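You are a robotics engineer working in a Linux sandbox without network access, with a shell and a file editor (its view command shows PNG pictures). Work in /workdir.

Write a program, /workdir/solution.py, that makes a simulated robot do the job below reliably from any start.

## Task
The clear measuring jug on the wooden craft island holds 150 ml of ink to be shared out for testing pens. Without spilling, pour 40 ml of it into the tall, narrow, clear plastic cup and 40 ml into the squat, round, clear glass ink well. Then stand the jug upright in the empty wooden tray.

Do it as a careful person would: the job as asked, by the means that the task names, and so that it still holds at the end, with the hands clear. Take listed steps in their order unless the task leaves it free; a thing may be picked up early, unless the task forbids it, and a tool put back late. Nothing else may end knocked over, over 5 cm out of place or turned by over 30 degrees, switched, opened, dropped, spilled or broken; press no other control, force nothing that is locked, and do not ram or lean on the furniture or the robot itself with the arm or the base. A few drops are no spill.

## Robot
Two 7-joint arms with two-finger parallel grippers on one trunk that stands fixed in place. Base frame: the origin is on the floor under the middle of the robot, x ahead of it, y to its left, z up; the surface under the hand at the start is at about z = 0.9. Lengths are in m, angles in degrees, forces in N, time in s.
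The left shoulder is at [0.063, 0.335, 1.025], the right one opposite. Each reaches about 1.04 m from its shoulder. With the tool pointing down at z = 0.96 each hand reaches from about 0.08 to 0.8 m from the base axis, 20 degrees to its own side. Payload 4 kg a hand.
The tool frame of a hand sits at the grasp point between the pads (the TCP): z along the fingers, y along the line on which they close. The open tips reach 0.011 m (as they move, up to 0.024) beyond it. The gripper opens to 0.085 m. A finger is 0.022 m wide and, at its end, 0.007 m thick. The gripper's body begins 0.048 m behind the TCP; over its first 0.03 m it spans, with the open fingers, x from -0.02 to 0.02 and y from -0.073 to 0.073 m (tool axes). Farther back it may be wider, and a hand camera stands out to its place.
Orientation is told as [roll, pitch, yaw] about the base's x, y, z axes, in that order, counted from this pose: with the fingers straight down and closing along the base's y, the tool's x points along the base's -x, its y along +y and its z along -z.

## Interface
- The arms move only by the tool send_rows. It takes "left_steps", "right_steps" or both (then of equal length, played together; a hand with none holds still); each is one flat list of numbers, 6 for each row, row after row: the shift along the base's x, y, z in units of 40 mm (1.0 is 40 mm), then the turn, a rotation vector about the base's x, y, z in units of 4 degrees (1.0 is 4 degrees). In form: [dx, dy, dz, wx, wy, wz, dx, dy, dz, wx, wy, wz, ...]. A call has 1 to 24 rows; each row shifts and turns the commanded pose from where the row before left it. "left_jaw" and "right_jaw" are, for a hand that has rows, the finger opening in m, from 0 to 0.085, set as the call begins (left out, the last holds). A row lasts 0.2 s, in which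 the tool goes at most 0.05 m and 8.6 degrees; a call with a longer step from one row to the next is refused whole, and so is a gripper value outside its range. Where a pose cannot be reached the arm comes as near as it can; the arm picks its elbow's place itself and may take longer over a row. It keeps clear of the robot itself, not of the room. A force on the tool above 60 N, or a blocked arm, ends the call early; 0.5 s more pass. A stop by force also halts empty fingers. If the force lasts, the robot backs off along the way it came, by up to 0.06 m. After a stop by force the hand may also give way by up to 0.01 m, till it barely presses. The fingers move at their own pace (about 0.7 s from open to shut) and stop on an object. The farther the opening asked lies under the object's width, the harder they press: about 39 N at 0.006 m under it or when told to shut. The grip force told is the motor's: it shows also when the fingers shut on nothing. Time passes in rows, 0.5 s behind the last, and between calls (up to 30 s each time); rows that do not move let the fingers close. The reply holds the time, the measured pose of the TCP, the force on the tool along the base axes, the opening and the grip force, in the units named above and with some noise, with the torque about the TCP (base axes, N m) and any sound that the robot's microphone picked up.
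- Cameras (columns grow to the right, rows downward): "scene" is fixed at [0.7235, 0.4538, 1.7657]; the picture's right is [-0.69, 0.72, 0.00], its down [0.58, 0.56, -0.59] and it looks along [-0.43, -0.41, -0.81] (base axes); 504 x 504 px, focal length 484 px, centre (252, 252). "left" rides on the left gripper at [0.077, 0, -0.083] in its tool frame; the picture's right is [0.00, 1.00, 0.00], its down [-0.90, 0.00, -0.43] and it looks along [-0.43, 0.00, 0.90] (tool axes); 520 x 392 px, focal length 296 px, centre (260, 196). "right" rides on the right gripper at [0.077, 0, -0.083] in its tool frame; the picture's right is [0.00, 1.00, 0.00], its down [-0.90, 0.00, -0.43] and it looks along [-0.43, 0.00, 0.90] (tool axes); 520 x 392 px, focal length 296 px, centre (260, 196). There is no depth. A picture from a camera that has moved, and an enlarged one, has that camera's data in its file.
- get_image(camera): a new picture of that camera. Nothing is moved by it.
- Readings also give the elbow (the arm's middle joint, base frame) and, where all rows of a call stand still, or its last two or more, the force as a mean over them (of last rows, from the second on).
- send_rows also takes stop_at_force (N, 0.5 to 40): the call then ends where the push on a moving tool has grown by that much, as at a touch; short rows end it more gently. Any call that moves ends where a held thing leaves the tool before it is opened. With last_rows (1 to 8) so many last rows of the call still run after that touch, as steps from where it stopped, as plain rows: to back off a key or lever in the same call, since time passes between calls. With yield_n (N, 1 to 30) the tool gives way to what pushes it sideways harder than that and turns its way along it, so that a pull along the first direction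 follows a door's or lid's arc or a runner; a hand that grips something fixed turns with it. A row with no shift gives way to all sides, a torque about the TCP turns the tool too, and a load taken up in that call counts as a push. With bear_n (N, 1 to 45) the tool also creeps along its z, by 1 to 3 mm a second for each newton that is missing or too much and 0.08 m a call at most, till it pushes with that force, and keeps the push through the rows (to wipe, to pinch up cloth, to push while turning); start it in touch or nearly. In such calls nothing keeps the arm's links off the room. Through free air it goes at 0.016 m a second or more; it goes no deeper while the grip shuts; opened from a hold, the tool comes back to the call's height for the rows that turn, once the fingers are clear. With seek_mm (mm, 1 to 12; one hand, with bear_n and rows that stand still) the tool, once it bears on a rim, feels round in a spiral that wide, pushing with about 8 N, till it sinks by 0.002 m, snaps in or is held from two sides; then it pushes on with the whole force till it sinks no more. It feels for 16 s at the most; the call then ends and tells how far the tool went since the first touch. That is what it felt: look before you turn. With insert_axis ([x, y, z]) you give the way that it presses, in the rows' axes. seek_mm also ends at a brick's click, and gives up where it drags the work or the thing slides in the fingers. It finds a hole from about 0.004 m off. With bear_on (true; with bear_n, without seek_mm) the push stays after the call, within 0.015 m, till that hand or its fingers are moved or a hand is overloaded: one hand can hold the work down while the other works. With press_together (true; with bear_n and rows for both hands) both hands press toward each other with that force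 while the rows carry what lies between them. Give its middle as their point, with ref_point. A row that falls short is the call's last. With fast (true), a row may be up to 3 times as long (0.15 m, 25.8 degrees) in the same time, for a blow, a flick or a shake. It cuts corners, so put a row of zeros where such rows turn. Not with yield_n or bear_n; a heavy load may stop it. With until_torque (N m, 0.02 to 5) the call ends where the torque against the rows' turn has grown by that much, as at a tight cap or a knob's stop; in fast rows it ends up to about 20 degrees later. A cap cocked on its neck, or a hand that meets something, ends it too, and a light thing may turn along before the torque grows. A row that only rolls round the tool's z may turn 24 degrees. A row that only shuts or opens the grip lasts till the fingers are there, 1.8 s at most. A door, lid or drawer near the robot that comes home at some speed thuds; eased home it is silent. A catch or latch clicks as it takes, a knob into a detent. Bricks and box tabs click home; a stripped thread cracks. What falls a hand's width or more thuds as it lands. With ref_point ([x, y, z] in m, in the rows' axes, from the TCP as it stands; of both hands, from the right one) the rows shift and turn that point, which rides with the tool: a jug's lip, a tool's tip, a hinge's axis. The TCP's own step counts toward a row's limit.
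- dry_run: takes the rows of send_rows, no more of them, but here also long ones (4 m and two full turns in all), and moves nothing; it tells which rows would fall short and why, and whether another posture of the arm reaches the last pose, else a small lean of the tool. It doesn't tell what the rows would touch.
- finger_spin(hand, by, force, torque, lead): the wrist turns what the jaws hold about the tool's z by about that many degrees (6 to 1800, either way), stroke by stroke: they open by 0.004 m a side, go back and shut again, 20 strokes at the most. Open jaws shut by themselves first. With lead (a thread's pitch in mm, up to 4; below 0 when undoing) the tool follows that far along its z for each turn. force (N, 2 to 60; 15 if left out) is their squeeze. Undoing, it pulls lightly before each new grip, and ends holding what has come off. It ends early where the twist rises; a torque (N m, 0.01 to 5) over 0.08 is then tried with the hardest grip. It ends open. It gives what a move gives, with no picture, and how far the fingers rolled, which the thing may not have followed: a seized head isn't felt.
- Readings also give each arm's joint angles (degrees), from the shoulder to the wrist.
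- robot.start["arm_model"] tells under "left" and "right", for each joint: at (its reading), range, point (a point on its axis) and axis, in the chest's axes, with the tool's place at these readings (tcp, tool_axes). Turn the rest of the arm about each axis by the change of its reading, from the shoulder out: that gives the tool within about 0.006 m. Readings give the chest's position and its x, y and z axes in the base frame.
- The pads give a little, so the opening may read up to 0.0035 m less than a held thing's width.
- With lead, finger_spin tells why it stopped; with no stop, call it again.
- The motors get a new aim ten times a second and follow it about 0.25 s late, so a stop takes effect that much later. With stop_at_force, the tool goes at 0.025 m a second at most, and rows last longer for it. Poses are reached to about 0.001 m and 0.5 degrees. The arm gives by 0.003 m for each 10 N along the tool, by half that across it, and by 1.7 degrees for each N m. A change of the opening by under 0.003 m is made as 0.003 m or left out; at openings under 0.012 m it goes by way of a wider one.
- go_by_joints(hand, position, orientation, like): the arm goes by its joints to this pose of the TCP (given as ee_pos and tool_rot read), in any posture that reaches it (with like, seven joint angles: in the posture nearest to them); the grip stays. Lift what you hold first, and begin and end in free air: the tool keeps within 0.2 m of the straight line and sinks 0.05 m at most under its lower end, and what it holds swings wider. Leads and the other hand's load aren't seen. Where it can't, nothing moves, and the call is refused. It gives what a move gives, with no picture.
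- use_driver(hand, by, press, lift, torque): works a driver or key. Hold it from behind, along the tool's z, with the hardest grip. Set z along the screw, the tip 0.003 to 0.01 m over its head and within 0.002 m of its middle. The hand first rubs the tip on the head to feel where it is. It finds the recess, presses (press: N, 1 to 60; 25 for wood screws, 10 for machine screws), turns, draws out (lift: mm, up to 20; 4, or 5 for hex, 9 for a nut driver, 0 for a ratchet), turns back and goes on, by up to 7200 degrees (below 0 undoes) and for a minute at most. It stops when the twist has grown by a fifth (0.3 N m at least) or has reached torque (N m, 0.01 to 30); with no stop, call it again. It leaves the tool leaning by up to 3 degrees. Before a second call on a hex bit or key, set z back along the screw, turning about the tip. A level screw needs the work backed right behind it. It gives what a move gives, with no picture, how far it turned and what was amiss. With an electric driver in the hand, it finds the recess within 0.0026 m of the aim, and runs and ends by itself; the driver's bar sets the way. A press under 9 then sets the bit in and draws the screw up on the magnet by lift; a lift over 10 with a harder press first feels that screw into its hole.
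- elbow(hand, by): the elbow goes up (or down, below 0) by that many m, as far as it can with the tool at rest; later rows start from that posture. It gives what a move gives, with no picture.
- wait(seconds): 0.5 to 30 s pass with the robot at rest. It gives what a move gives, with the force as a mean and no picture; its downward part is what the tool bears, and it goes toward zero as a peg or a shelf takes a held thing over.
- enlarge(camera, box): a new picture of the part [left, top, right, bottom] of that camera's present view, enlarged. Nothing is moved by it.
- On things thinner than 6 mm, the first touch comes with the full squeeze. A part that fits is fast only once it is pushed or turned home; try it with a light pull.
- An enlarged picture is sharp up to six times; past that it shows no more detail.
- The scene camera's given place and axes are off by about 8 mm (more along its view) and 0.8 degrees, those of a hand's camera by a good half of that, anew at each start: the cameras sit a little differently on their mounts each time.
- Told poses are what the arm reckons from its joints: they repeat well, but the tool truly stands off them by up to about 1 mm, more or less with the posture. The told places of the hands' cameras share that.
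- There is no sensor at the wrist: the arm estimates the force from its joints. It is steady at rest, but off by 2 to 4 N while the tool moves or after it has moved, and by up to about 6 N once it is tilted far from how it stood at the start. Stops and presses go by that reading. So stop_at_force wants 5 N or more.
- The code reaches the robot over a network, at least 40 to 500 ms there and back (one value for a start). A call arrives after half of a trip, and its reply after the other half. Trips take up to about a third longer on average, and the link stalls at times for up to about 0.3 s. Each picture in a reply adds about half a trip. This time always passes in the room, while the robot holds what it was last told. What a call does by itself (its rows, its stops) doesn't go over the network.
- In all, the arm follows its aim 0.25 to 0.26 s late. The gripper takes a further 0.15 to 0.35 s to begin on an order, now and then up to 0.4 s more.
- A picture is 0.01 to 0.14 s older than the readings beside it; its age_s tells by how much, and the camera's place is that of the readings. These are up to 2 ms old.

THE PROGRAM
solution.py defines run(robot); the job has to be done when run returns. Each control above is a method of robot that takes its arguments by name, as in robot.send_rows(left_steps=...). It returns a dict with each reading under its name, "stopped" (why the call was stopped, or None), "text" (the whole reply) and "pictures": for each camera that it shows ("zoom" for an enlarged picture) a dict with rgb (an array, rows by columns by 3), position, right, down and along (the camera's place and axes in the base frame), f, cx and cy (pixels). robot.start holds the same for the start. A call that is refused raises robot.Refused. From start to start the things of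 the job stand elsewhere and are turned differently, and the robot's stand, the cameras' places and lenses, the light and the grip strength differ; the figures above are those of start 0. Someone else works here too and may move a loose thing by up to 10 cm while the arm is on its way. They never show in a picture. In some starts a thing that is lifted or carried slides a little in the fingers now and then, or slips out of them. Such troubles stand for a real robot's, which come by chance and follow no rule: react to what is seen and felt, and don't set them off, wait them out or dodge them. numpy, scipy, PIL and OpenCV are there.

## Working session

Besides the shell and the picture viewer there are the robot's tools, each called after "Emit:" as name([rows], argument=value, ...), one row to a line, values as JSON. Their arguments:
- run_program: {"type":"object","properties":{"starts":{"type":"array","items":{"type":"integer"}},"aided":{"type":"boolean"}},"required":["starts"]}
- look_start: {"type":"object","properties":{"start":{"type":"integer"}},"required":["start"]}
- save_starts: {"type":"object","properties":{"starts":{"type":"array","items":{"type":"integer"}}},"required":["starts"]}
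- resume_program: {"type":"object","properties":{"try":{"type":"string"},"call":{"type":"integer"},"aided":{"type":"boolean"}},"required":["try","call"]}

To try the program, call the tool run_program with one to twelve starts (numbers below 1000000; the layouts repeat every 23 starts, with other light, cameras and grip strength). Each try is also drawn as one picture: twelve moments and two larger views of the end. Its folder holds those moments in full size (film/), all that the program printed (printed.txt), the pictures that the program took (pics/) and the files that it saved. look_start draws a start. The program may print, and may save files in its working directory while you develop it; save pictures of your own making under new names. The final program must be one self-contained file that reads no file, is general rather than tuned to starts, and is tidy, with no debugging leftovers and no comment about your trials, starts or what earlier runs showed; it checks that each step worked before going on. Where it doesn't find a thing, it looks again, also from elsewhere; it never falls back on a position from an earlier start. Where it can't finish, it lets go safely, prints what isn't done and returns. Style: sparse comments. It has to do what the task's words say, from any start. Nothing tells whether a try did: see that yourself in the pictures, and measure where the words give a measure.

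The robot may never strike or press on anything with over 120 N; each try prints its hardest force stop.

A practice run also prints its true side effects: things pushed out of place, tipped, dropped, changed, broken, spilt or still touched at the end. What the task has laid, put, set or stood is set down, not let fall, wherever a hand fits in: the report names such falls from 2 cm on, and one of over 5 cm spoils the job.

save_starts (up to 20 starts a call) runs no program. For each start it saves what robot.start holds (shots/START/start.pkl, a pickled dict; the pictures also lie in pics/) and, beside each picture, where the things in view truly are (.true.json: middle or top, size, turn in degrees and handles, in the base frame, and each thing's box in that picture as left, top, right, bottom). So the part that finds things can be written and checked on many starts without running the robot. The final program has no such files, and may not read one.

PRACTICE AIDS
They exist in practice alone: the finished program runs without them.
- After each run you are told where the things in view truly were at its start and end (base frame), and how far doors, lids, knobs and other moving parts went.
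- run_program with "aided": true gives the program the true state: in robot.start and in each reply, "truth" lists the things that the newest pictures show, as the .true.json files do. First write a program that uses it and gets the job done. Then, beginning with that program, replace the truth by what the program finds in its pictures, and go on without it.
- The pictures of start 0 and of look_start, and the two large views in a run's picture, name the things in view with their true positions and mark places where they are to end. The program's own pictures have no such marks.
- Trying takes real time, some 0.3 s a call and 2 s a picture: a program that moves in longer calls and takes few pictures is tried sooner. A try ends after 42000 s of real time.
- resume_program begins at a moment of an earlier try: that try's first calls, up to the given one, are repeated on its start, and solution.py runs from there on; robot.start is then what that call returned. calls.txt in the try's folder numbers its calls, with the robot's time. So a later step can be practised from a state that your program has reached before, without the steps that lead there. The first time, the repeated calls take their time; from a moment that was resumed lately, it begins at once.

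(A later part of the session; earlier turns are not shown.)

```bash
cd /workdir && cat src/a_geom.py src/b_arm.py src/c_plan.py
```

```text
"""Share ink from a jug between a pen cup and an ink well, then stand the jug in the tray.

One hand carries the jug by its handle; the other hand's camera reads the ink level.
Lengths are in m, angles in radians unless a name says otherwise, amounts in ml.
"""
from contextlib import suppress
from itertools import islice

import cv2
import numpy as np
from scipy import ndimage
from scipy.optimize import least_squares
from scipy.spatial.transform import Rotation

rad = np.radians
FULL, SHARE = 150.0, 40.0
TABLE = 0.9
UP = np.array([0.0, 0.0, 1.0])
TOOL_ZERO = np.diag([-1.0, 1.0, -1.0])
CAMERA_AT = np.array([0.077, 0.0, -0.083])
CAMERA_AXES = np.array([[0, 1, 0], [-0.9029, 0, -0.4299], [-0.4299, 0, 0.9029]]).T

# Jug frame: origin under the middle of its floor, x toward the handle.
LIP = np.array([-0.072, 0.0, 0.141])
BAR, BAR_SLANT = np.array([0.0953, 0.0, 0.103]), rad(1.9)  # where the handle is taken, just under its bend
YOKE = np.array([0.079, 0.0, 0.1336])  # the handle's top
BAR_WIDTH, YOKE_WIDTH = 0.01, 0.022  # as the fingers close on them
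PADS = 0.004  # how far the middle of the pads lies beyond the TCP


class Failed(Exception):
    """A step of the job could not be done."""


def unit(v):
    return v / np.linalg.norm(v, axis=-1, keepdims=True)


def wrap(angle):
    return (angle + np.pi) % (2 * np.pi) - np.pi


def heading(angle):
    angle = np.asarray(angle, float)
    return np.stack([np.cos(angle), np.sin(angle), 0 * angle], -1)


def spin(axis, angle):
    """Rotation matrices about one unit axis for any array of angles."""
    k = np.cross(np.eye(3), axis)
    angle = np.asarray(angle, float)[..., None, None]
    return np.eye(3) + np.sin(angle) * k + (1 - np.cos(angle)) * (k @ k)


def turn_of(R):
    return Rotation.from_matrix(R).as_rotvec()


def apply(R, v):
    return (R @ np.asarray(v)[..., None])[..., 0]


def transpose(R):
    return np.swapaxes(R, -1, -2)


def eased(n):
    t = np.arange(1, n + 1) / n
    return t * t * (3 - 2 * t)


def jug_axes(yaw, tilt):
    return spin(UP, yaw) @ spin([0, -1, 0], tilt)


# ---------------------------------------------------------------- arms

HAND_BALLS = np.array([
    [0, .048, 0, .014], [0, -.048, 0, .014], [0, .055, -.04, .02], [0, -.055, -.04, .02],
    [0, .05, -.07, .025], [0, -.05, -.07, .025], [0, 0, -.085, .04], [0, 0, -.125, .045],
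    [0, 0, -.17, .048], [0, 0, -.22, .048], [0, 0, -.27, .05], [0, 0, -.31, .058],
    [.083, 0, -.097, .033], [.055, .025, -.16, .03], [.055, -.025, -.16, .03]])
ARM_RADII = np.r_[HAND_BALLS[:, 3], np.full(10, 0.06)]


class Arm:
    """Kinematics of one arm; every method takes whole batches of postures."""

    def __init__(self, start, hand):
        model = start["arm_model"][hand]
        chest = np.array(start["chest position"])
        self.rest = rad(model["at"])
        self.low, self.high = rad(model["range"]).T
        self.low[3] = rad(12)  # a straight elbow is as bad as a limit
        self.points = np.array(model["point"]) + chest
        self.axes = unit(np.array(model["axis"]))
        self.tcp = np.array(model["tcp"]) + chest
        self.tool = Rotation.from_matrix(np.array(model["tool_axes"]).T).as_matrix()

    def forward(self, q):
        R, t = np.eye(3), np.zeros(q.shape[:-1] + (3,))
        points, axes = [], []
        for i in range(7):
            points.append(R @ self.points[i] + t)
            R = R @ spin(self.axes[i], q[..., i] - self.rest[i])
            axes.append(R @ self.axes[i])
            t = points[-1] - R @ self.points[i]
        return R @ self.tcp + t, R @ self.tool, np.stack(points, -2), np.stack(axes, -2)

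    def solve(self, q, p, R, rounds):
        """Least joint motion toward the poses, as the arm's own controller moves."""
        for k in range(rounds + 1):
            at, axes_now, points, axes = self.forward(q)
            error = np.c_[p - at, 0.3 * turn_of(R @ transpose(axes_now))]
            miss = np.linalg.norm(error, axis=1)
            if k == rounds:
                return q, miss
            error *= np.minimum(1, 0.15 / (miss + 1e-9))[:, None]
            J = np.concatenate([np.cross(axes, at[:, None] - points), 0.3 * axes], 2)
            step = apply(J, np.linalg.solve(transpose(J) @ J + 2e-4 * np.eye(6), error[..., None])[..., 0])
            q = np.clip(q + step / np.maximum(1, np.abs(step).max(1) / 0.4)[:, None], self.low, self.high)

    def slack(self, q):
        return np.minimum(q - self.low, self.high - q).min(-1)

    def postures(self, p, R, also=None):
        """Elbow-up postures for the poses: (index of the pose, posture)."""
        side = self.axes[0, 2]
        wrist = p - 0.31 * R[:, :, 2] - self.points[1]
        seeds = []
        for swivel in (-0.7, 0, 0.7):
            for roll, bend in ((0, 1.2), (0, -1.2), (1.6, 1.0), (-1.6, 1.0), (1.6, -1.0), (-1.6, -1.0)):
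                for twist in (-1.7, 1.7):
                    seed = np.tile([0, 0.5, swivel, 1.3, roll, bend, twist], (len(p), 1))
                    seed[:, 0] = side * np.arctan2(wrist[:, 1], wrist[:, 0]) + 0.7 * swivel
                    seeds.append(seed)
        if also is not None:
            seeds.append(np.tile(also, (len(p), 1)))
        which = np.tile(np.arange(len(p)), len(seeds))
        q, miss = self.solve(np.concatenate(seeds), p[which], R[which], 22)
        good = (miss < 5e-4) & (self.forward(q)[2][:, 3, 2] > 1.15)
        which, q = which[good], q[good]
        first = np.unique(np.c_[which, np.round(q / 0.6)], axis=0, return_index=True)[1]
        return which[first], q[first]

    def stages(self, a, b):
        """Into how many stages a swing has to be cut for the tool to stray little in each."""
        for count in range(1, 9):
            stops = np.linspace(a, b, count + 1)
            p = self.forward(np.linspace(stops[:-1], stops[1:], 9))[0]
            stray = np.linalg.norm(p - np.linspace(p[0], p[-1], 9), axis=2).max()
            if stray < 0.14 and (p[..., 2] > np.minimum(p[0, :, 2], p[-1, :, 2]) - 0.03).all():
                break
        return count

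    def balls(self, q):
        """Middles of the balls (ARM_RADII) that cover the arm."""
        p, R, points, _ = self.forward(q)
        hand = p[..., None, :] + HAND_BALLS[:, :3] @ transpose(R)
        share = np.linspace(0, 1, 6)[:5, None]
        links = [points[..., a, None, :] * (1 - share) + points[..., b, None, :] * share
                 for a, b in ((1, 3), (3, 5))]
        return np.concatenate([hand] + links, -2)


def post_gap(points, posts):
    """Distance of the points from the nearest upright post (x, y, radius, top)."""
    x, y, z = np.moveaxis(points, -1, 0)
    gap = np.ones(x.shape)
    for px, py, radius, top in posts:
        gap = np.minimum(gap, np.hypot(np.maximum(np.hypot(x - px, y - py) - radius, 0), np.maximum(z - top, 0)))
    return gap


def room_gap(balls, posts):
    """Least gap between an arm and the table, the robot's mast or the posts."""
    gap = np.minimum(balls[..., 2] - TABLE, post_gap(balls, [(0, 0, 0.05, 2.0), *posts]))
    return (gap - ARM_RADII).min(-1)


def ball_gap(a, a_radii, b, b_radii):
    square = (a * a).sum(-1)[..., None] + (b * b).sum(-1) - 2 * a @ b.T
    return (np.sqrt(np.maximum(square, 0)) - a_radii[:, None] - b_radii).min((-1, -2))


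# ---------------------------------------------------------------- planning
# A jug state is [x, y, z, yaw, tilt], with x, y, z the place of its lip.

READY_TILT = rad(50)
CARRY_HEIGHT = 0.11
BACK_OFF, RISE = 0.065, 0.08  # the hand leaves the handle backward and then upward, and comes to it the same way
LEANS = rad([0, 12, 24])
CARRY_STYLES = np.array([[0, 0], [0.31, 0], [0.31, 0.12], [0.31, -0.15]])
LIFT = np.eye(5)[2]
RING = heading(np.arange(12) * np.pi / 6)
JUG_SKIN = np.concatenate([RING * (0.05 + 0.066 * z) + UP * z for z in np.linspace(0, 0.145, 5)]
                          + [[LIP, [0.1, 0, 0.03], [0.1, 0, 0.08]]])
JUG_BALLS = np.array([[0, 0, 0.03], [0, 0, 0.075], [0, 0, 0.12]])
JUG_RADII = np.array([0.06, 0.06, 0.07])


class Hold:
    """The tool's pose in the jug's frame (one, or a batch)."""

    def __init__(self, p, R):
        self.p, self.R = p, R

    def __getitem__(self, index):
        return Hold(self.p[index], self.R[index])

    def tool(self, state):
        axes = jug_axes(state[..., 3], state[..., 4])
        return state[..., :3] + apply(axes, self.p - LIP), axes @ self.R

    def ways_out(self, state):
        """The states that stand for the empty hand, backed off and then risen."""
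        back = state.copy()
        back[..., :3] -= BACK_OFF * self.tool(state)[1][..., 2]
        return np.stack([back, back + RISE * LIFT], -2)


def handle_holds(lean):
    """From either side, one finger through the handle, so that the jug hangs on it; lean points the fingers down."""
    level = np.array([[0, 1, 0], [0, 0, 1], [1, 0, 0]]) @ spin([0, 1, 0], -lean)
    R = spin([0, 1, 0], BAR_SLANT) @ spin(UP, [0, np.pi]) @ level
    return Hold(BAR - 0.005 * lean * UP - (PADS - 0.01 * lean) * R[..., 2], R)


TOP_HOLDS = Hold(np.tile(YOKE + PADS * UP, (2, 1)), spin(UP, [0, np.pi]) @ TOOL_ZERO)


def jug_points(state, points):
    return state[..., None, :3] + (points - LIP) @ transpose(jug_axes(state[..., 3], state[..., 4]))


def standing(foot, yaw):
    yaw = np.asarray(yaw, float)[..., None]
    return np.concatenate([foot + apply(jug_axes(yaw[..., 0], 0), LIP), yaw, 0 * yaw], -1)


def pouring(vessel, yaw, tilt):
    """The lip just over the vessel's mouth, no lower than the jug's foot allows."""
    yaw, tilt = np.broadcast_arrays(np.asarray(yaw, float), np.asarray(tilt, float))
    lip = vessel.place + vessel.set_back * heading(yaw)
    foot = 0.010 + LIP[2] * np.cos(tilt) - 0.022 * np.sin(tilt)
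    lip[..., 2] = TABLE + np.maximum(foot, vessel.height + vessel.lip_gap + 0.06 * np.maximum(rad(64) - tilt, 0))
    return np.concatenate([lip, yaw[..., None], tilt[..., None]], -1)


def smooth(x):
    x = np.clip(x, 0, 1)
    return x * x * (3 - 2 * x)


def raised(states, height):
    """The states lifted until the whole jug is that high above the table."""
    lowest = jug_points(states, JUG_SKIN[:12])[..., 2].min(-1)
    return states + np.maximum(TABLE + height - lowest, 0)[..., None] * LIFT


def carry(arm, hold, a, b, hover, style, count):
    """Paths (batch, step, state) from a up and over to above b.

    A style tells how far behind the TCP the point lies that goes straight, and how far it bows toward the shoulder."""
    behind, bow = style.T[:, :, None]

    def pivot(state):
        p, R = hold.tool(state)
        return p - behind * R[..., 2]

    share = np.linspace(0, 1, count + 1)[1:, None, None]
    top_a, top_b, over = raised(a, CARRY_HEIGHT), raised(b, hover), smooth((share - 0.15) / 0.85)
    height = CARRY_HEIGHT + (hover - CARRY_HEIGHT) * smooth(1.6 * over[..., 0] - 0.6)
    path = raised(top_a * (1 - over) + top_b * over - LIFT, height)
    goal = pivot(top_a) * (1 - over) + pivot(top_b) * over
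    goal += bow * 4 * over * (1 - over) * unit((arm.points[1] - goal) * [1, 1, 0])
    path[..., :2] += (goal - pivot(path))[..., :2]
    return np.swapaxes(path + (a - top_a) * (1 - smooth(share / 0.25)), 0, 1)


def jug_gap(states, posts):
    return post_gap(jug_points(states, JUG_SKIN), posts).min(-1)


def strain(arm, q, posts):
    """Above 0 near a joint limit or an obstacle; above 1 too near."""
    return np.maximum((rad(16) - arm.slack(q)) / rad(11), (0.035 - room_gap(arm.balls(q), posts)) / 0.025)


def follow(arm, q, hold, path, posts):
    """Run jug paths through the arm; gives the postures (batch, step, joint) and the worst strain."""
    postures, worst = [], np.zeros(len(q))
    for k in range(path.shape[1]):
        before = q
        q, miss = arm.solve(q, *hold.tool(path[:, k]), 3)
        worst = np.maximum.reduce([worst, strain(arm, q, posts), miss / 0.002 - 0.3,
                                   np.abs(q - before).max(1) / 0.6 - 0.5])
        postures.append(q)
    return np.stack(postures, 1), worst


class Leg:
    """One carry: its start posture and hold, the postures on the way, and how many goals lie open from it."""

    def __init__(self, q, hold, start, end, style, postures):
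        self.q, self.hold, self.start, self.end, self.style, self.postures = q, hold, start, end, style, postures
        self.reach, self.cost = 0, np.inf


def plan(arm, q, hold, state, goals, posts):
    """Beam search through the goals from a batch of starts; gives the first legs, the best first."""
    legs, origin, cost = [], None, 2 * np.maximum(strain(arm, q, posts), 0) + 3 * np.abs(hold.R[:, 2, 2])
    for depth, goal in enumerate(goals):
        turns = rad(np.arange(-240, 241, 20 if depth else 10))
        i, turn, style = (g.ravel() for g in np.meshgrid(range(len(q)), turns, range(len(CARRY_STYLES))))
        visit, fault = goal.visit(arm, state[i, 3] + turn, posts)
        p, R = hold[i].tool(visit[:, 0])
        keep = (fault < 1) & (np.linalg.norm(p - 0.31 * R[..., 2] - arm.points[1], axis=1) < 0.735)
        if not keep.any():
            break
        i, turn, style, visit, fault = i[keep], turn[keep], CARRY_STYLES[style[keep]], visit[keep], fault[keep]
        path = carry(arm, hold[i], state[i], visit[:, 0], goal.hover, style, 16)
        fault = np.maximum(fault, (0.02 - jug_gap(path[:, 3:], posts).min(1)) / 0.006)
        path = np.concatenate([path, visit] + [hold[i].ways_out(visit[:, 0])] * (visit.shape[1] == 1), 1)
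        postures, worst = follow(arm, q[i], hold[i], path, posts)
        worst = np.maximum(worst, fault)
        total = cost[i] + 2 * worst + 0.25 * np.abs(turn) + np.abs(style) @ [0.1, 1]
        order = np.argsort(total)
        order = order[worst[order] < 1]
        kind = np.c_[visit[:, 0, 3] / 0.3, postures[:, -1, [6, 4]] / [1.5, 2], np.sign(hold[i].R[:, 1, 2])].round()
        best = order[np.sort(np.unique(kind[order], axis=0, return_index=True)[1])][:28]
        if not len(best):
            break
        if depth == 0:
            legs = [Leg(q[i[k]], hold[i[k]], state[i[k]], visit[k, 0], style[k], postures[k]) for k in best]
        origin = origin[i[best]] if depth else np.arange(len(best))
        q, hold, state, cost = postures[best, -1], hold[i[best]], visit[best, -1], total[best]
        for k, c in reversed(list(zip(origin, cost))):
            legs[k].reach, legs[k].cost = depth + 1, c
    return sorted(legs, key=lambda leg: (-leg.reach, leg.cost))


def approaches(arm, holds, state, posts):
    """The postures in which the arm can take the standing jug by one of the holds, and their holds."""
    which, q = arm.postures(*holds.tool(state))
    if len(q):
        worst = follow(arm, q, holds[which], holds[which].ways_out(np.tile(state, (len(q), 1))), posts)[1]
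        keep = np.maximum(worst, strain(arm, q, posts)) < 1
        which, q = which[keep], q[keep]
    return q, holds[which]


def plan_grasp(arm, state, lean, goals, posts):
    q, holds = approaches(arm, handle_holds(lean), state, posts)
    return plan(arm, q, holds, np.tile(state, (len(q), 1)), goals, posts) if len(q) else []


def plan_turn(arm, path, posts):
    """Legs that take the standing jug along a path by the top of its handle."""
    q, holds = approaches(arm, TOP_HOLDS, path[0], posts)
    if not len(q):
        return []
    paths = np.tile(path, (len(q), 1, 1))
    postures, worst = follow(arm, q, holds, np.concatenate([paths, holds.ways_out(paths[:, -1])], 1), posts)
    return [Leg(q[k], holds[k], path[0], path[-1], None, postures[k]) for k in np.argsort(worst) if worst[k] < 1]
```

```bash
cd /workdir && cat src/d_robot.py src/h_things.py
```

```text
# ---------------------------------------------------------------- moving

OTHER = {"left": "right", "right": "left"}
SIDE = {"left": 1, "right": -1}


def camera_pose(eye, target, down):
    """Tool poses that put the hand's camera at eye, aimed at target."""
    along = unit(target - eye)
    right = unit(np.cross(down, along))
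    R = np.stack([right, np.cross(along, right), along], -1) @ CAMERA_AXES.T
    return eye - R @ CAMERA_AT, R


class Body:
    """The robot, with the bookkeeping that its calls need."""

    def __init__(self, robot):
        self.robot = robot
        self.state = robot.start
        self.arms = {hand: Arm(robot.start, hand) for hand in OTHER}
        self.aim = {hand: self.pose(hand) for hand in OTHER}
        self.loads = {}  # hand: the balls that cover what it holds, in the tool's frame
        self.trails = {hand: [] for hand in OTHER}  # the postures that each arm has swung through
        self.random = np.random.default_rng(0)

    def pose(self, hand):
        turn = Rotation.from_euler("xyz", self.state[hand + "_tool_rot"], degrees=True)
        return np.array(self.state[hand + "_ee_pos"]), turn.as_matrix() @ TOOL_ZERO

    def joints(self, hand):
        return rad(self.state[hand + "_joint angles"])

    def solid(self, hand, q=None):
        """Middles and radii of the balls that cover an arm and its load, now or in the given postures."""
        q = self.joints(hand) if q is None else q
        balls, radii = self.arms[hand].balls(q), ARM_RADII
        if hand in self.loads:
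            p, R, _, _ = self.arms[hand].forward(q)
            balls = np.concatenate([balls, p[..., None, :] + self.loads[hand] @ transpose(R)], -2)
            radii = np.r_[radii, JUG_RADII]
        return balls.reshape(-1, 3), np.resize(radii, balls.size // 3)

    def rows(self, hand, poses, **options):
        """One row for each pose; gives the reason if the motion was stopped."""
        steps, (p0, R0) = [], self.aim[hand]
        for p, R in poses:
            steps.append(np.r_[(p - p0) / 0.04, turn_of(R @ R0.T) / rad(4)])
            p0, R0 = p, R
        for k in range(0, len(steps), 24):
            self.state = self.robot.send_rows(**{hand + "_steps": np.ravel(steps[k:k + 24]).tolist()}, **options)
            if self.state["stopped"] or "out of reach" in self.state["text"]:
                self.aim[hand] = self.pose(hand)
                return self.state["stopped"] or "out of reach"
        self.aim[hand] = (p0, R0)
        return None

    def line(self, hand, p, R=None, step=0.02, **options):
        p0, R0 = self.aim[hand]
        turn = np.zeros(3) if R is None else turn_of(R @ R0.T)
        count = int(1.5 * max(np.linalg.norm(p - p0) / step, np.linalg.norm(turn) / rad(7))) + 1
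        return self.rows(hand, [(p0 + (p - p0) * t, Rotation.from_rotvec(turn * t).as_matrix() @ R0)
                                for t in eased(count)], **options)

    def jaw(self, hand, opening):
        self.rows(hand, [self.aim[hand]], **{hand + "_jaw": opening})
        return self.state[hand + "_grip_width"]

    def gap(self, hand, q, posts):
        balls = self.arms[hand].balls(q)
        return np.minimum(room_gap(balls, posts),
                          ball_gap(balls, ARM_RADII, *self.solid(OTHER[hand])) - 0.02)

    def route(self, hand, goal, posts):
        """Postures that lead to goal, straight or by one stop, clear of everything; none if that fails."""
        arm, now = self.arms[hand], self.joints(hand)
        ends = np.array([now, goal])
        tight = self.gap(hand, ends, posts) - 0.003

        def clear(a, b):
            q = np.linspace(a, b, int(np.abs(b - a).max() / 0.1) + 2)
            need = (tight + 0.05 * np.abs(q[..., None, :] - ends).max(-1)).min(-1)
            _, R, points, _ = arm.forward(q)
            upturned = (R[..., 2, 2] > 0.4) & (points[..., 5, 2] < 1.45)  # the arm does not swing well through these
            return ((self.gap(hand, q, posts) > np.minimum(need, 0.03)) & ~upturned).all(0)

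        if clear(now, goal):
            return [goal]
        share = self.random.uniform(0.1, 0.9, (90, 1))
        scatter = self.random.normal([0, -0.2, 0, 0, 0, 0, 0], [0.4, 0.3, 0.3, 0.3, 0.4, 0.4, 0], (90, 7))
        stops = np.clip(now + (goal - now) * share + scatter, arm.low + 0.15, arm.high - 0.15)
        stops = stops[clear(np.tile(now, (90, 1)), stops) & clear(stops, np.tile(goal, (90, 1)))]
        if not len(stops):
            return []
        return [stops[np.argmin(np.abs(stops - now).max(1) + np.abs(stops - goal).max(1))], goal]

    def go(self, hand, q):
        """Ask for a posture; tells whether the arm took the order."""
        p, R, _, _ = self.arms[hand].forward(q)
        angles = Rotation.from_matrix(R @ TOOL_ZERO).as_euler("xyz", degrees=True)
        try:
            self.state = self.robot.go_by_joints(hand=hand, position=p.tolist(), orientation=angles.tolist(),
                                                 like=np.degrees(q).tolist())
        except self.robot.Refused:
            return False
        self.aim[hand] = self.pose(hand) if self.state["stopped"] else (p, R)
        return True

    def swing(self, hand, goal, posts):
        """Go to a posture, in stages, or the arm would pick a way of its own; tells whether it got there."""
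        for end in self.route(hand, goal, posts):
            now = self.joints(hand)
            count = self.arms[hand].stages(now, end)
            self.trails[hand].append(now)
            for stage in range(1, count):
                stops = (now + (end - now) * (stage + shift) / count for shift in (0, 0.2, -0.2, 0.4, -0.4))
                if any(self.go(hand, q) for q in stops) and self.state["stopped"]:
                    return False
            if not self.go(hand, end) or self.state["stopped"]:
                return False
        return np.linalg.norm(self.pose(hand)[0] - self.arms[hand].forward(goal)[0]) < 0.005

    def reach(self, hand, p, R, cost, posts, avoid):
        """Swing to the cheapest of the poses that can be reached clear of the posts and of avoid."""
        arm = self.arms[hand]
        which, q = arm.postures(p, R, also=self.joints(hand))
        good = (self.gap(hand, q, posts) > 0.02) & (arm.slack(q) > rad(4))
        order = np.argsort(cost[which] + 0.3 * np.abs(q - self.joints(hand)).max(1))
        free = (k for k in order[good[order]] if avoid is None or ball_gap(arm.balls(q[k]), ARM_RADII, *avoid) > 0.03)
        return any(self.swing(hand, q[k], posts) for k in islice(free, 10))

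    def aim_camera(self, hand, target, bearings, heights, ranges, posts, avoid=None):
        """Put the hand's camera where it looks at target; earlier choices in each list are preferred."""
        choices = bearings, heights, ranges, rad([0, 50, -50])
        ranks = np.array(np.meshgrid(*[range(len(c)) for c in choices])).reshape(4, -1)
        bearing, height, distance, roll = (np.asarray(c)[r][:, None] for c, r in zip(choices, ranks))
        level = heading(bearing[:, 0])
        eye = target + distance * (level * np.cos(height) + UP * np.sin(height))
        down = (UP * np.cos(height) - level * np.sin(height)) * np.cos(roll) + np.cross(UP, level) * np.sin(roll)
        return self.reach(hand, *camera_pose(eye, target, down), [0.12, 0.4, 0.3, 0.3] @ ranks, posts, avoid)

    def stow(self, hand, posts, avoid=None):
        """Hold the hand high, on its own side; if the way there is barred, go back the way it came."""
        arm, trail = self.arms[hand], self.trails[hand]
        rests = np.array([[arm.axes[0, 2] * SIDE[hand] * bearing, lean, 0, 1.2, 0, 1.85, self.joints(hand)[6]]
                          for lean in (-0.05, -0.4) for bearing in rad([20, 45, 70])])
        if avoid is not None:
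            gaps = np.minimum(ball_gap(arm.balls(rests), ARM_RADII, *avoid), 0.06)
            rests = rests[gaps > gaps.max() - 0.01]
        for back in [None] + trail[:-7:-1]:
            if (back is None or self.swing(hand, back, posts)) and any(self.swing(hand, q, posts) for q in rests[:3]):
                trail.clear()
                return


# ---------------------------------------------------------------- finding the things

CELL = 0.004
REGION = grid(np.arange(0.16, 0.82, CELL), np.arange(-0.54, 0.54, CELL))


def placed(points, values):
    return points @ spin(UP, values[2]).T + [values[0], values[1], TABLE]


def seen_from_all(views, look, heights):
    """The mean of look(view) over each upright line of REGION."""
    total, count = 0, 1.0
    for view in views:
        image = look(view).astype(np.float32)
        for height in heights:
            pixels = view.project(REGION + height * UP)
            shown = view.shows(pixels)
            total, count = total + sample(image, pixels) * shown, count + shown
    return (total / count).astype(np.float32)


def stands_out(score, inside, around):
    return cv2.filter2D(score, -1, (inside / inside.sum() - around / around.sum()).astype(np.float32))


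def peaks(score, allowed, count):
    top = (score == ndimage.maximum_filter(score, 7)) & allowed & (score > 0)
    return REGION[top][np.argsort(-score[top])[:count], :2]


def clear_look(view):
    """High where a pixel is wood seen through something clear."""
    log = blur(view.log, 1.2)
    size = max(2, int(0.009 * view.f / (view.eye[2] - TABLE)))
    small = ndimage.median_filter(log[::size, ::size], (15, 15, 1))
    change = log - cv2.resize(small, None, fx=size, fy=size)[:log.shape[0], :log.shape[1]]
    likely = (np.abs(change[..., 0] + 0.15) < 0.35) & (change @ TINT < 0.16) & (log[..., 0] > log[..., 2] + 0.1)
    return np.where(likely, np.clip(change @ TINT / 0.04, -0.5, 1), -0.2)


def inky_look(view):
    return np.clip((inkiness(blur(view.log, 1)) - 0.05) / 0.15, 0, 1)


def warmth(view):
    """About 1 on wood, 0 on white and grey, below 0 on blue."""
    rgb = cv2.medianBlur(view.rgb, 9) + np.float32(12)
    ratio = np.log(rgb[..., 0] / rgb[..., 2])
    return ratio / max(np.percentile(ratio, 70), 0.3)


def pale_look(view):
    warm = warmth(view)
    return (warm < 0.55) & (ndimage.minimum_filter(warm, 15) > -0.35) & (view.rgb.mean(2) > 60)


def clutter(views, known):
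    """Posts over the pale things that stand up from the table."""
    tall = ndimage.binary_opening(seen_from_all(views, pale_look, [0.02, 0.05, 0.08]) > 0.55, iterations=4)
    tall &= (post_gap(REGION, known) > 0.025) & (REGION[..., 0] > 0.25)
    return [(x, y, 0.045, TABLE + 0.17) for x, y, _ in REGION[::8, ::8][tall[::8, ::8]]]


def plain_look(view):
    """High on wood that has no grain."""
    grey, log = view.log.mean(2), blur(view.log, 2)
    rough = blur(np.abs(blur(grey, 1) - blur(grey, 3.5)), 2.5)
    return np.where(log[..., 0] - log[..., 2] > 0.2, np.clip(1.5 - rough / 0.008, -1, 1), -0.5)


class Thing:
    """Something on the table; values are its x, y and yaw, base is the height of what it stands on.

    A search must reach the match least, a check at close range the match sure."""

    values, found, base, doubts = None, None, 0.0, 0

    @property
    def place(self):
        return np.r_[self.values[:2], TABLE + self.base]

    def is_at(self, values):
        return self.values is not None and np.linalg.norm(values[:2] - self.values[:2]) < 0.0075

    def shapes(self, parts):
        return [(lambda values, corners=corners: placed(corners + self.base * UP, values), lines, cue)
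                for corners, lines, cue in parts]

    def match(self, parts, views, guess, spread, finenesses, prior=0.0):
        return fit(self.shapes(parts), views, guess, spread, finenesses, prior)

    def best(self, parts, views, guesses, spread):
        found = [self.match(parts, views, guess, spread, (0.003, 0.0015)) for guess in guesses]
        if not found:
            return None, 0.0
        return self.match(parts, views, strongest(found), np.multiply(spread, 0.5), (0.0015, 0.0008))

    def search(self, views, allowed):
        """The best place for the thing among the allowed cells of REGION, and its match."""
        return self.best(self.outline, views, self.guesses(views, allowed), self.spread)

    def check(self, views):
        return self.match(self.details, views, self.values, [0.002, 0.002, 0.06], (0.0012, 0.0006), 0.003)

    def crowding(self, states, posts):
        """Above 0 where the jug comes near any other thing; above 1 too near."""
        own = self.posts()
        return (0.035 - jug_gap(states, [post for post in posts if post not in own]).min(1)) / 0.025


class Jug(Thing):
    name, least, sure, spread = "jug", 0.25, 0.16, (0.005, 0.005, 0.01)
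    lines = JUG_LINES + [(piece, None, cue) for piece in (HANDLE_BAR, HANDLE_BEND) for cue in (line_cue, tint_cue)]
    amount, faced = FULL, False  # faced: the handle has been seen since the jug last moved

    @property
    def outline(self):
        return [(ink_in_jug(UP, self.amount), None, ink_cue)]

    details = outline

    def guesses(self, views, allowed):
        distance = np.hypot(*np.mgrid[-18:19, -18:19]) * CELL
        score = stands_out(seen_from_all(views, inky_look, [0.015]), distance < 0.046, np.abs(distance - 0.064) < 0.008)
        yaw = 0 if self.values is None else self.values[2]
        return [[*place, yaw] for place in peaks(score - 0.2, allowed, 3)]

    def face(self, views):
        """The jug's values with the handle's true direction, and the match."""
        guesses = [[*self.values[:2], yaw] for yaw in rad(np.arange(0, 360, 15))]
        return self.best(self.lines, views, guesses, (0.004, 0.004, 0.1))

    def posts(self):
        top = self.place[2] + 0.145
        return [(*self.place[:2], 0.072, top), (*placed(np.array([0.09, 0, 0]), self.values)[:2], 0.015, top)]


class Vessel(Thing):
    """Forms are the ways its ink may lie: (gap to the wall, height of the meniscus)."""

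    sure, spread = 0.135, (0.005, 0.005, 0.4)
    lip_gap, hover = 0.0085, CARRY_HEIGHT

    def __init__(self):
        self.amount, self.doses, self.depth = 0.0, 0, 0.0
        self.barred = []  # the jug's yaws at which the pouring cannot be watched

    def guesses(self, views, allowed):
        if self.amount:
            score = seen_from_all(views, inky_look, [self.depth / 2])
        else:
            score = seen_from_all(views, clear_look, self.height * np.array([0.15, 0.5, 0.85]))
        return [[*place, yaw] for place in peaks(blur(score, 2.2) - blur(score, 9), allowed, 5) for yaw in self.yaws]

    def posts(self):
        return [(*self.place[:2], 0.03, TABLE + self.height)]

    @property
    def outside(self):
        return np.vstack([self.section * self.foot, self.section * self.rim + self.height * UP])

    @property
    def outline(self):
        return [(self.ink(self.depth), None, ink_cue) if self.amount else (self.outside, None, veil_cue)]

    @property
    def details(self):
        outside, inside = self.outside, self.ink(self.height - self.floor)
        rim = (outside + inside)[len(self.section):] / 2
        return [(outside, None, veil_cue), (outside, None, line_cue), (rim, loop(len(rim)), line_cue),
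                (inside, None, veil_cue)]

    def ink(self, depth, gap=0.0):
        return np.vstack([self.section * (self.bore + self.taper * z - gap) + UP * (self.floor + z)
                          for z in (0, depth)])

    def read(self, view):
        """The ink's depth, the vessel's values, and how clearly the ink shows."""
        def ink(gap):
            return [(lambda values: placed(self.ink(values[3], gap), values), None, ink_cue)]

        parts, spread = ink(0) + ink(0.0012) + self.shapes(self.details[:3]), np.array([0.0015, 0.0015, 0.04, 0.003])
        found = [fit(parts, [view], [*self.values, depth], spread, (0.002, 0.001), prior=0.002)
                 for depth in np.arange(0.003, self.height - 0.008, 0.006)]
        values = fit(parts, [view], strongest(found), spread / 2, (0.0008, 0.0005, 0.0003))[0]
        match = fit(ink(0), [view], values, spread / 3, (0.0015,), 0.01)[1]
        found = [(*fit(ink(gap), [view], values, spread / 4, (0.0006, 0.0004), 0.01), gap, meniscus)
                 for gap, meniscus in self.forms]
        values, _, _, meniscus = max(found, key=lambda item: item[1] - 55 * item[2])  # a blurred edge passes for a gap
        return max(values[3] - meniscus, 0), values[:3], match

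    def check(self, views):
        """Once there is ink to be seen, it tells the place, and its amount is read as well."""
        if self.doses:
            depth, values, match = self.read(views[0])
            if match > 0.17 and (depth > self.depth - 0.003 or self.doubts):
                self.depth, self.amount = depth, 1e6 * self.area * (self.bore + self.taper * depth / 2) ** 2 * depth
                return values, match
        return (self.values, 0.0) if self.amount else super().check(views)

    def visit(self, arm, yaw, posts):
        """The jug's states while it pours at each yaw, and how near they come to other things."""
        states = pouring(self, yaw[:, None], np.r_[READY_TILT, rad([62, 72, self.last_tilt]), READY_TILT])
        barred = (np.abs(wrap(yaw[:, None] - self.barred)) < 0.45).any(1)
        return states, np.where(barred, 1, self.crowding(states, posts))


class Cup(Vessel):
    name, least, yaws = "cup", 0.24, (0, 0.8)
    height, foot, rim, set_back, last_tilt = 0.085, 0.0196, 0.0196, 0.0138, 76
    section, area, floor, bore, taper = SQUARE, 4, 0.003, 0.0173, 0
    forms = [(0, 0.0024), (0.0012, 0.0003)]


class Well(Vessel):
    name, least, yaws = "ink well", 0.3, (0,)
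    height, foot, rim, set_back, last_tilt = 0.045, 0.026, 0.0296, 0.018, 80
    section, area, floor, bore, taper = CIRCLE, np.pi, 0.0035, 0.023, 0.085
    forms = [(0, 0.0017)]


class Tray(Thing):
    name, least, sure, spread = "tray", 0.3, 0.25, (0.007, 0.007, 0.06)
    hover, floor, half = 0.055, 0.008, np.array([0.13, 0.1, 0])
    outline = details = [(SQUARE * (half - [0.005, 0.005, 0]) + 0.034 * UP, loop(4), band_cue)]

    def guesses(self, views, allowed):
        plain, yaws, scores = seen_from_all(views, plain_look, [self.floor]), rad(np.arange(0, 180, 4)), []
        for yaw in yaws:
            cells = np.abs(grid(*[np.arange(-48, 49) * CELL] * 2, 0) @ spin(UP, yaw))
            out = (cells - self.half)[..., :2].max(-1)
            scores.append(stands_out(plain, out < -0.022, np.abs(out - 0.008) < 0.02))
        scores = np.array(scores) * allowed
        k, i, j = np.unravel_index(scores.argmax(), scores.shape)
        return [[*REGION[i, j, :2], yaws[k]]] if scores.max() > 0.4 else []

    def posts(self):
        spots = grid(np.linspace(-0.1, 0.1, 5), np.linspace(-0.07, 0.07, 4), 0).reshape(-1, 3)
        return [(x, y, 0.04, TABLE + 0.035) for x, y, _ in placed(spots, self.values)]

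    def visit(self, arm, yaw, posts):
        """The jug standing in the tray at each yaw: in the middle, or nearer the arm if that is far."""
        axes, home = spin(UP, self.values[2]), (arm.points[1] - self.place) * [1, 1, 0]
        want = axes.T @ unit(home) * max(np.linalg.norm(home) - 0.58, 0)
        handle, room = 0.09 * heading(yaw - self.values[2]), self.half + [-0.022, -0.022, 1]
        low, high = np.minimum(-0.053, handle - 0.015), np.maximum(0.053, handle + 0.015)
        foot = np.clip(want - 0.25 * handle, -room - low, room - high)
        states = standing(self.place + foot @ axes.T + self.floor * UP, yaw)[:, None]
        return states, self.crowding(states, posts)

    def holds(self, jug):
        return (np.abs((jug.place - self.place) @ spin(UP, self.values[2])) < self.half - [0.05, 0.05, -1]).all()


class Spot(Thing):
    """A free place on the table where the jug can be put down and taken anew."""

    name, hover, floor = "free spot", 0.055, 0.0

    def __init__(self, place):
        self.values = np.r_[place[:2], 0]

    def posts(self):
        return []

    def visit(self, arm, yaw, posts):
        states = standing(self.place, yaw)[:, None]
        return states, self.crowding(states, posts)
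```

```bash
cd /workdir && cat mock.py; cat tmp/h2.py; ls runs/022_start1024; cat runs/022_start1024/printed.txt; tail -30 runs/022_start1024/calls.txt | cut -c1-260
```

```text
from lab import *
import json,multiprocessing as mp,traceback,io,contextlib
def layout(s):
    T={}
    for c in ['scene','left','right']:
        for t in json.load(open(f'shots/{s}/pics/000_{c}.true.json'))['things']: T.setdefault(t['name'],t)
    return T,pickle.load(open(f'shots/{s}/start.pkl','rb'))
def where(): return '>'.join(f.name for f in traceback.extract_stack() if '/src/' in f.filename and f.name not in('work','step','rows','line'))
def measure_slide(v,g,t,s,a):
    j=CUR[0]
    if j.rng.random()<j.pslide:
        r=j.rng.normal(0,.12); j.log.append('~%.0f'%np.degrees(s[2]+r)); return np.array([s[0]+j.rng.normal(0,.004),0,s[2]+r,.04*np.sign(r)]),.2
    return s,.2
CUR=[None]
import lab; lab.measure_slide=measure_slide
class Fake:
    class Refused(Exception): pass
    def __init__(s,st):
        s.start=st; s.arms={h:Arm(st,h) for h in OTHER}; s.q={h:rad(st[h+'_joint angles']) for h in OTHER}; s.w={h:.085 for h in OTHER}; s.t=0; s.warn=[]; s.job=None; s.narrow=0
        s.aim={h:s.arms[h].forward(s.q[h])[:2] for h in OTHER}
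    def reply(s,text='',stopped=None):
        r=dict(stopped=stopped,text=text,time_s=s.t)
        for h in OTHER:
            p,R,_,_=s.arms[h].forward(s.q[h]); r[h+'_ee_pos']=p; r[h+'_tool_rot']=Rotation.from_matrix(R@TOOL_ZERO).as_euler('xyz',degrees=True); r[h+'_joint angles']=np.degrees(s.q[h]); r[h+'_grip_width']=s.w[h]-s.narrow*(s.w[h]<.05)
        return r
    def clash(s,h,what):
        j=s.job; b=s.arms[h].balls(s.q[h]); o=OTHER[h]
        g=ball_gap(b,ARM_RADII,*j.body.solid(o,s.q[o])); 
        if g<0: s.warn.append('%s arm-arm %.3f'%(what,g))
        g=room_gap(b,j.true_posts(jug=what=='joints' and not j.hand))
        if g<-.003: s.warn.append('%s room %s %.3f'%(what,where(),g))
    def send_rows(s,**k):
        h='left' if 'left_steps' in k else 'right'; p,R=s.aim[h]; text=''; s.t+=1
        if h+'_jaw' in k: s.w[h]=max(k[h+'_jaw'],.022 if R[2,2]<-.9 else .01); s.narrow=0
        for r in np.reshape(k[h+'_steps'],(-1,6)):
            if np.linalg.norm(r[:3])*.04>.05 or np.linalg.norm(r[3:])*4>8.6: raise s.Refused('row too long')
            p=p+r[:3]*.04; R=Rotation.from_rotvec(r[3:]*rad(4)).as_matrix()@R; s.t+=.2
            q,miss=s.arms[h].solve(s.q[h][None],p[None],R[None],4); s.q[h]=q[0]; s.clash(h,'rows')
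            if miss[0]>.004: text='out of reach'
            j=s.job
            if j.hand==h:
                A=R@j.hold.R.T; skin=p+(JUG_SKIN-j.hold.p)@A.T
                if skin[:,2].min()<TABLE+j.floor_at(skin[:12].mean(0))+.0005 and k.get('stop_at_force'): s.aim[h]=p,R; return s.reply('','touch')
                g=post_gap(skin,j.true_posts(jug=False,tray=False)).min()
                if g<.002: s.warn.append('jug gap %.3f'%g)
        s.aim[h]=s.arms[h].forward(s.q[h])[:2] if text else (p,R)
        if text: s.warn.append('reach %s slack%.0f %.3f'%(where(),np.degrees(s.arms[h].slack(s.q[h])),-miss[0]))
        return s.reply(text)
    def go_by_joints(s,hand,position,orientation,like):
        q0=s.q[hand]; s.t+=1+np.abs(rad(like)-q0).max()/.8
        for q in np.linspace(q0,rad(like),8):
            s.q[hand]=q; s.clash(hand,'joints'); p=s.arms[hand].forward(q)[0]; s.ext=np.maximum(getattr(s,'ext',-9),[p[0],-p[0],abs(p[1]),p[2]])
        s.aim[hand]=s.arms[hand].forward(s.q[hand])[:2]; return s.reply()
    def wait(s,seconds): s.t+=seconds
class Mock(Job):
    def true_posts(s,jug=True,tray=True):
        out=[]
        for t in s.things:
            if (t is s.jug and not jug) or (t is s.tray and not tray) or (t.name in s.moved and s.moved[t.name]=='unseen'): continue
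            if t.values is not None: out+=t.posts()
        return out+s.tall
    def floor_at(s,p): return .011 if (np.abs((p-s.tray.place)@spin(UP,s.tray.values[2]))[:2]<[.13,.1]).all() else 0
    def look(s,hand): s.robot.t+=.5; return 1
    def zoom(s,*a): return 1
    def survey(s):
        for bearing, height, distance, aside in SURVEY:
            for hand, side in SIDE.items():
                if not s.body.aim_camera(hand, np.array([0.45, side * aside, TABLE]), side * rad(bearing + np.array([0, 10, -10, 20, -20])), rad([height, height + 6]), [distance, distance - 0.05], UNKNOWN): s.log.append('nosurvey')
        for t in s.things: t.values=s.true[t.name].copy()
        s.find_handle()
        s.clutter=s.tall; s.bare&=np.linalg.norm(REGION-s.jug.place,axis=2)>.12; s.bare|=np.linalg.norm(REGION-s.jug.place,axis=2)<.095
    def in_place(s,thing,views):
        if thing.name==s.mover and thing.name not in s.moved:
            s.moved[thing.name]='seen'
            for _ in range(200):
                v=thing.values+np.r_[s.rng.uniform(.05,.1)*heading(s.rng.uniform(0,6.3))[:2],0]; old=thing.values; thing.values=v; mine=thing.posts(); thing.values=old
                if v[0]>.28 and min(post_gap(np.array([x,y,TABLE]),s.posts(but=[thing]))-r for x,y,r,_ in mine)>.012: s.new[thing.name]=v; return False
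        if isinstance(thing,Vessel): thing.amount=[0,19,31,40][thing.doses]
        return True
    def pick_out(s,thing,views,within=1,strict=1):
        thing.values=s.new.pop(thing.name,thing.values); return True
    def find_handle(s):
        if len(s.look_around(s.jug.place+.08*UP,0,.12))<2: s.log.append('nohandleview')
        s.jug.faced=True
    def watch(s,leg):
        v=super().watch(leg)
        if v is None: s.log.append('noside')
        elif leg.end[4]: 
            p,R=s.body.pose(OTHER[s.hand]); d=p+R@CAMERA_AT-jug_points(leg.end,np.array([[-.04,0,.1]]))[0]; s.log.append('b%.0f'%abs(np.degrees(wrap(np.arctan2(d[1],d[0])-leg.end[3]))))
        return v
    def note(s,kind,*a):
        if kind=='turn': s.log.append('turn%s%.0f'%(a[0][0].upper(),a[1]))
        if kind=='leg':
            s.log.append('%s%s%d'%(a[0].name.split()[-1],a[1][0].upper()+'%.0f:'%np.degrees(np.arcsin(abs(a[2].hold.R[2,2]))) if not s.hand else '',a[2].reach))
            if isinstance(a[0],Spot) and s.hand:
                d=(a[0].place-s.swab[0])@spin(UP,s.swab[1]); g=np.hypot(max(abs(d[0])-.074,0),d[1])
                if g<.052: s.log.append('ONSWAB')
LAY=[layout(k) for k in range(23)]
def sample_layout(n,rng):
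    T,st=LAY[n%23]; true={t.name:true_values(T,t) for t in(Jug(),Cup(),Well(),Tray())}
    tall=[(*T[k]['centre'][:2],.045,TABLE+.17) for k in('paste dispenser','paste pot') if k in T]
    if n>=46:
        while 1:
            th=Jug(),Cup(),Well(),Tray(); src=LAY[n%23][0]
            for t in th: t.values=true[t.name]+np.r_[rng.normal(0,.04,2),rng.normal(0,.1) if t.name=='tray' else rng.uniform(-3,3)]
            if all(min(post_gap(np.array([x,y,TABLE]),[p for o in th if o is not t for p in o.posts()]+tall)-r for x,y,r,_ in t.posts())>.025 and .28<t.values[0]<.64 for t in th): break
        true={t.name:t.values for t in th}
    return T,st,true,tall
def one(n):
    rng=np.random.default_rng(n); T,st,true,tall=sample_layout(n,rng); r=Fake(st); j=Mock(r); r.job=j; j.true=true; j.tall=tall; j.rng=rng; j.log=[]; j.moved={}; j.new={}; CUR[0]=j
    j.mover=rng.choice(['jug','cup','ink well','tray','','']) if n>=23 else ''; j.pslide=rng.choice([0,.2]) if n>=23 else 0
    sw=T.get('ink swab',dict(centre=[.65,.13,.9],yaw=90)); j.swab=np.array(sw['centre']),rad(sw['yaw']); bare=(REGION[...,0]>.22)&(REGION[...,0]<.68)
    c=T.get('swatch card',dict(centre=[.7,0,.9],yaw=0)); bare&=~(np.abs((REGION-c['centre'])@spin(UP,rad(c['yaw'])))[...,:2]<[.03,.05]).all(-1); j.bare=bare; t=time.process_time(); end='ok'
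    out=io.StringIO()
    try:
        with contextlib.redirect_stdout(out):
            try: j.work()
            except (Failed,r.Refused) as e: end='FAILED %s'%e
            j.leave()
    except Exception: end='CRASH '+traceback.format_exc()[-400:]
    w={}
    for x in r.warn: k=x.rsplit(' ',1)[0] if x!='reach' else x; w[k]=min(w.get(k,9),float(x.split()[-1]) if x!='reach' else 0)
    j.log.append(str(r.ext.round(2))[1:-1])
    return n,end,'%s %s mv:%s t%.0f cpu%.0f %s %s'%(end,' '.join(j.log),''.join(j.moved)[:4],r.t,time.process_time()-t,w or '',[l[15:50] for l in out.getvalue().split('\n') if l and 'moved' not in l and 'slid' not in l] or '')
if __name__=='__main__':
    ns=eval(sys.argv[1]); quiet=len(sys.argv)>2; bad=0
    with mp.Pool(2) as p:
        for n,end,txt in p.imap(one,ns):
            bad+=end!='ok'
            if not quiet or end!='ok' or '{' in txt or 'no' in txt or '[' in txt or 'SWAB' in txt: print(n,txt,flush=True)
    print('failed',bad,'of',len(ns))
import mock
from mock import *
old=Mock.note
def note(s,kind,*a):
    old(s,kind,*a)
    if kind=='leg':
        z=s.body.arms[a[1]].forward(a[2].postures)[2][:,3,2]; s.log.append('(e%.2f>%.2f c%.1f)'%(s.body.arms[a[1]].forward(a[2].q)[2][3,2],z.min(),a[2].cost))
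Mock.note=note
if __name__=='__main__':
    with mp.Pool(2) as p:
        for n,end,txt in p.imap(one,eval(sys.argv[1])): print(n,txt[:250],flush=True)
calls.txt
film
film.png
pics
printed.txt
solution.py
Stopped: the right arm was stopped: stopped in row 6 (right hand): the arm was blocked (upper arm on something outside); the commanded pose is now the measured one.
The cup holds 42 ml and the ink well 0 ml.
Not done: filling the ink well.
Not done: standing the jug in the tray.
No safe place was within reach, so the right hand still holds the jug.
46 121.7 s send_rows
47 123.3 s wait
48 123.5 s enlarge
49 124.7 s get_image
50 124.8 s enlarge
51 127.6 s send_rows
52 132.1 s send_rows
53 133.7 s wait
54 133.8 s enlarge
55 135.0 s get_image
56 135.2 s enlarge
57 137.9 s send_rows
58 142.3 s send_rows
59 143.9 s wait
60 144.1 s enlarge
61 145.2 s get_image
62 145.4 s enlarge
63 148.4 s send_rows
64 152.8 s send_rows
65 154.4 s wait
66 154.6 s enlarge
67 157.4 s send_rows
68 158.6 s send_rows
69 164.0 s send_rows
70 169.0 s go_by_joints
71 169.1 s get_image
72 169.3 s enlarge
73 171.1 s send_rows
74 172.2 s send_rows
75 177.4 s go_by_joints
```

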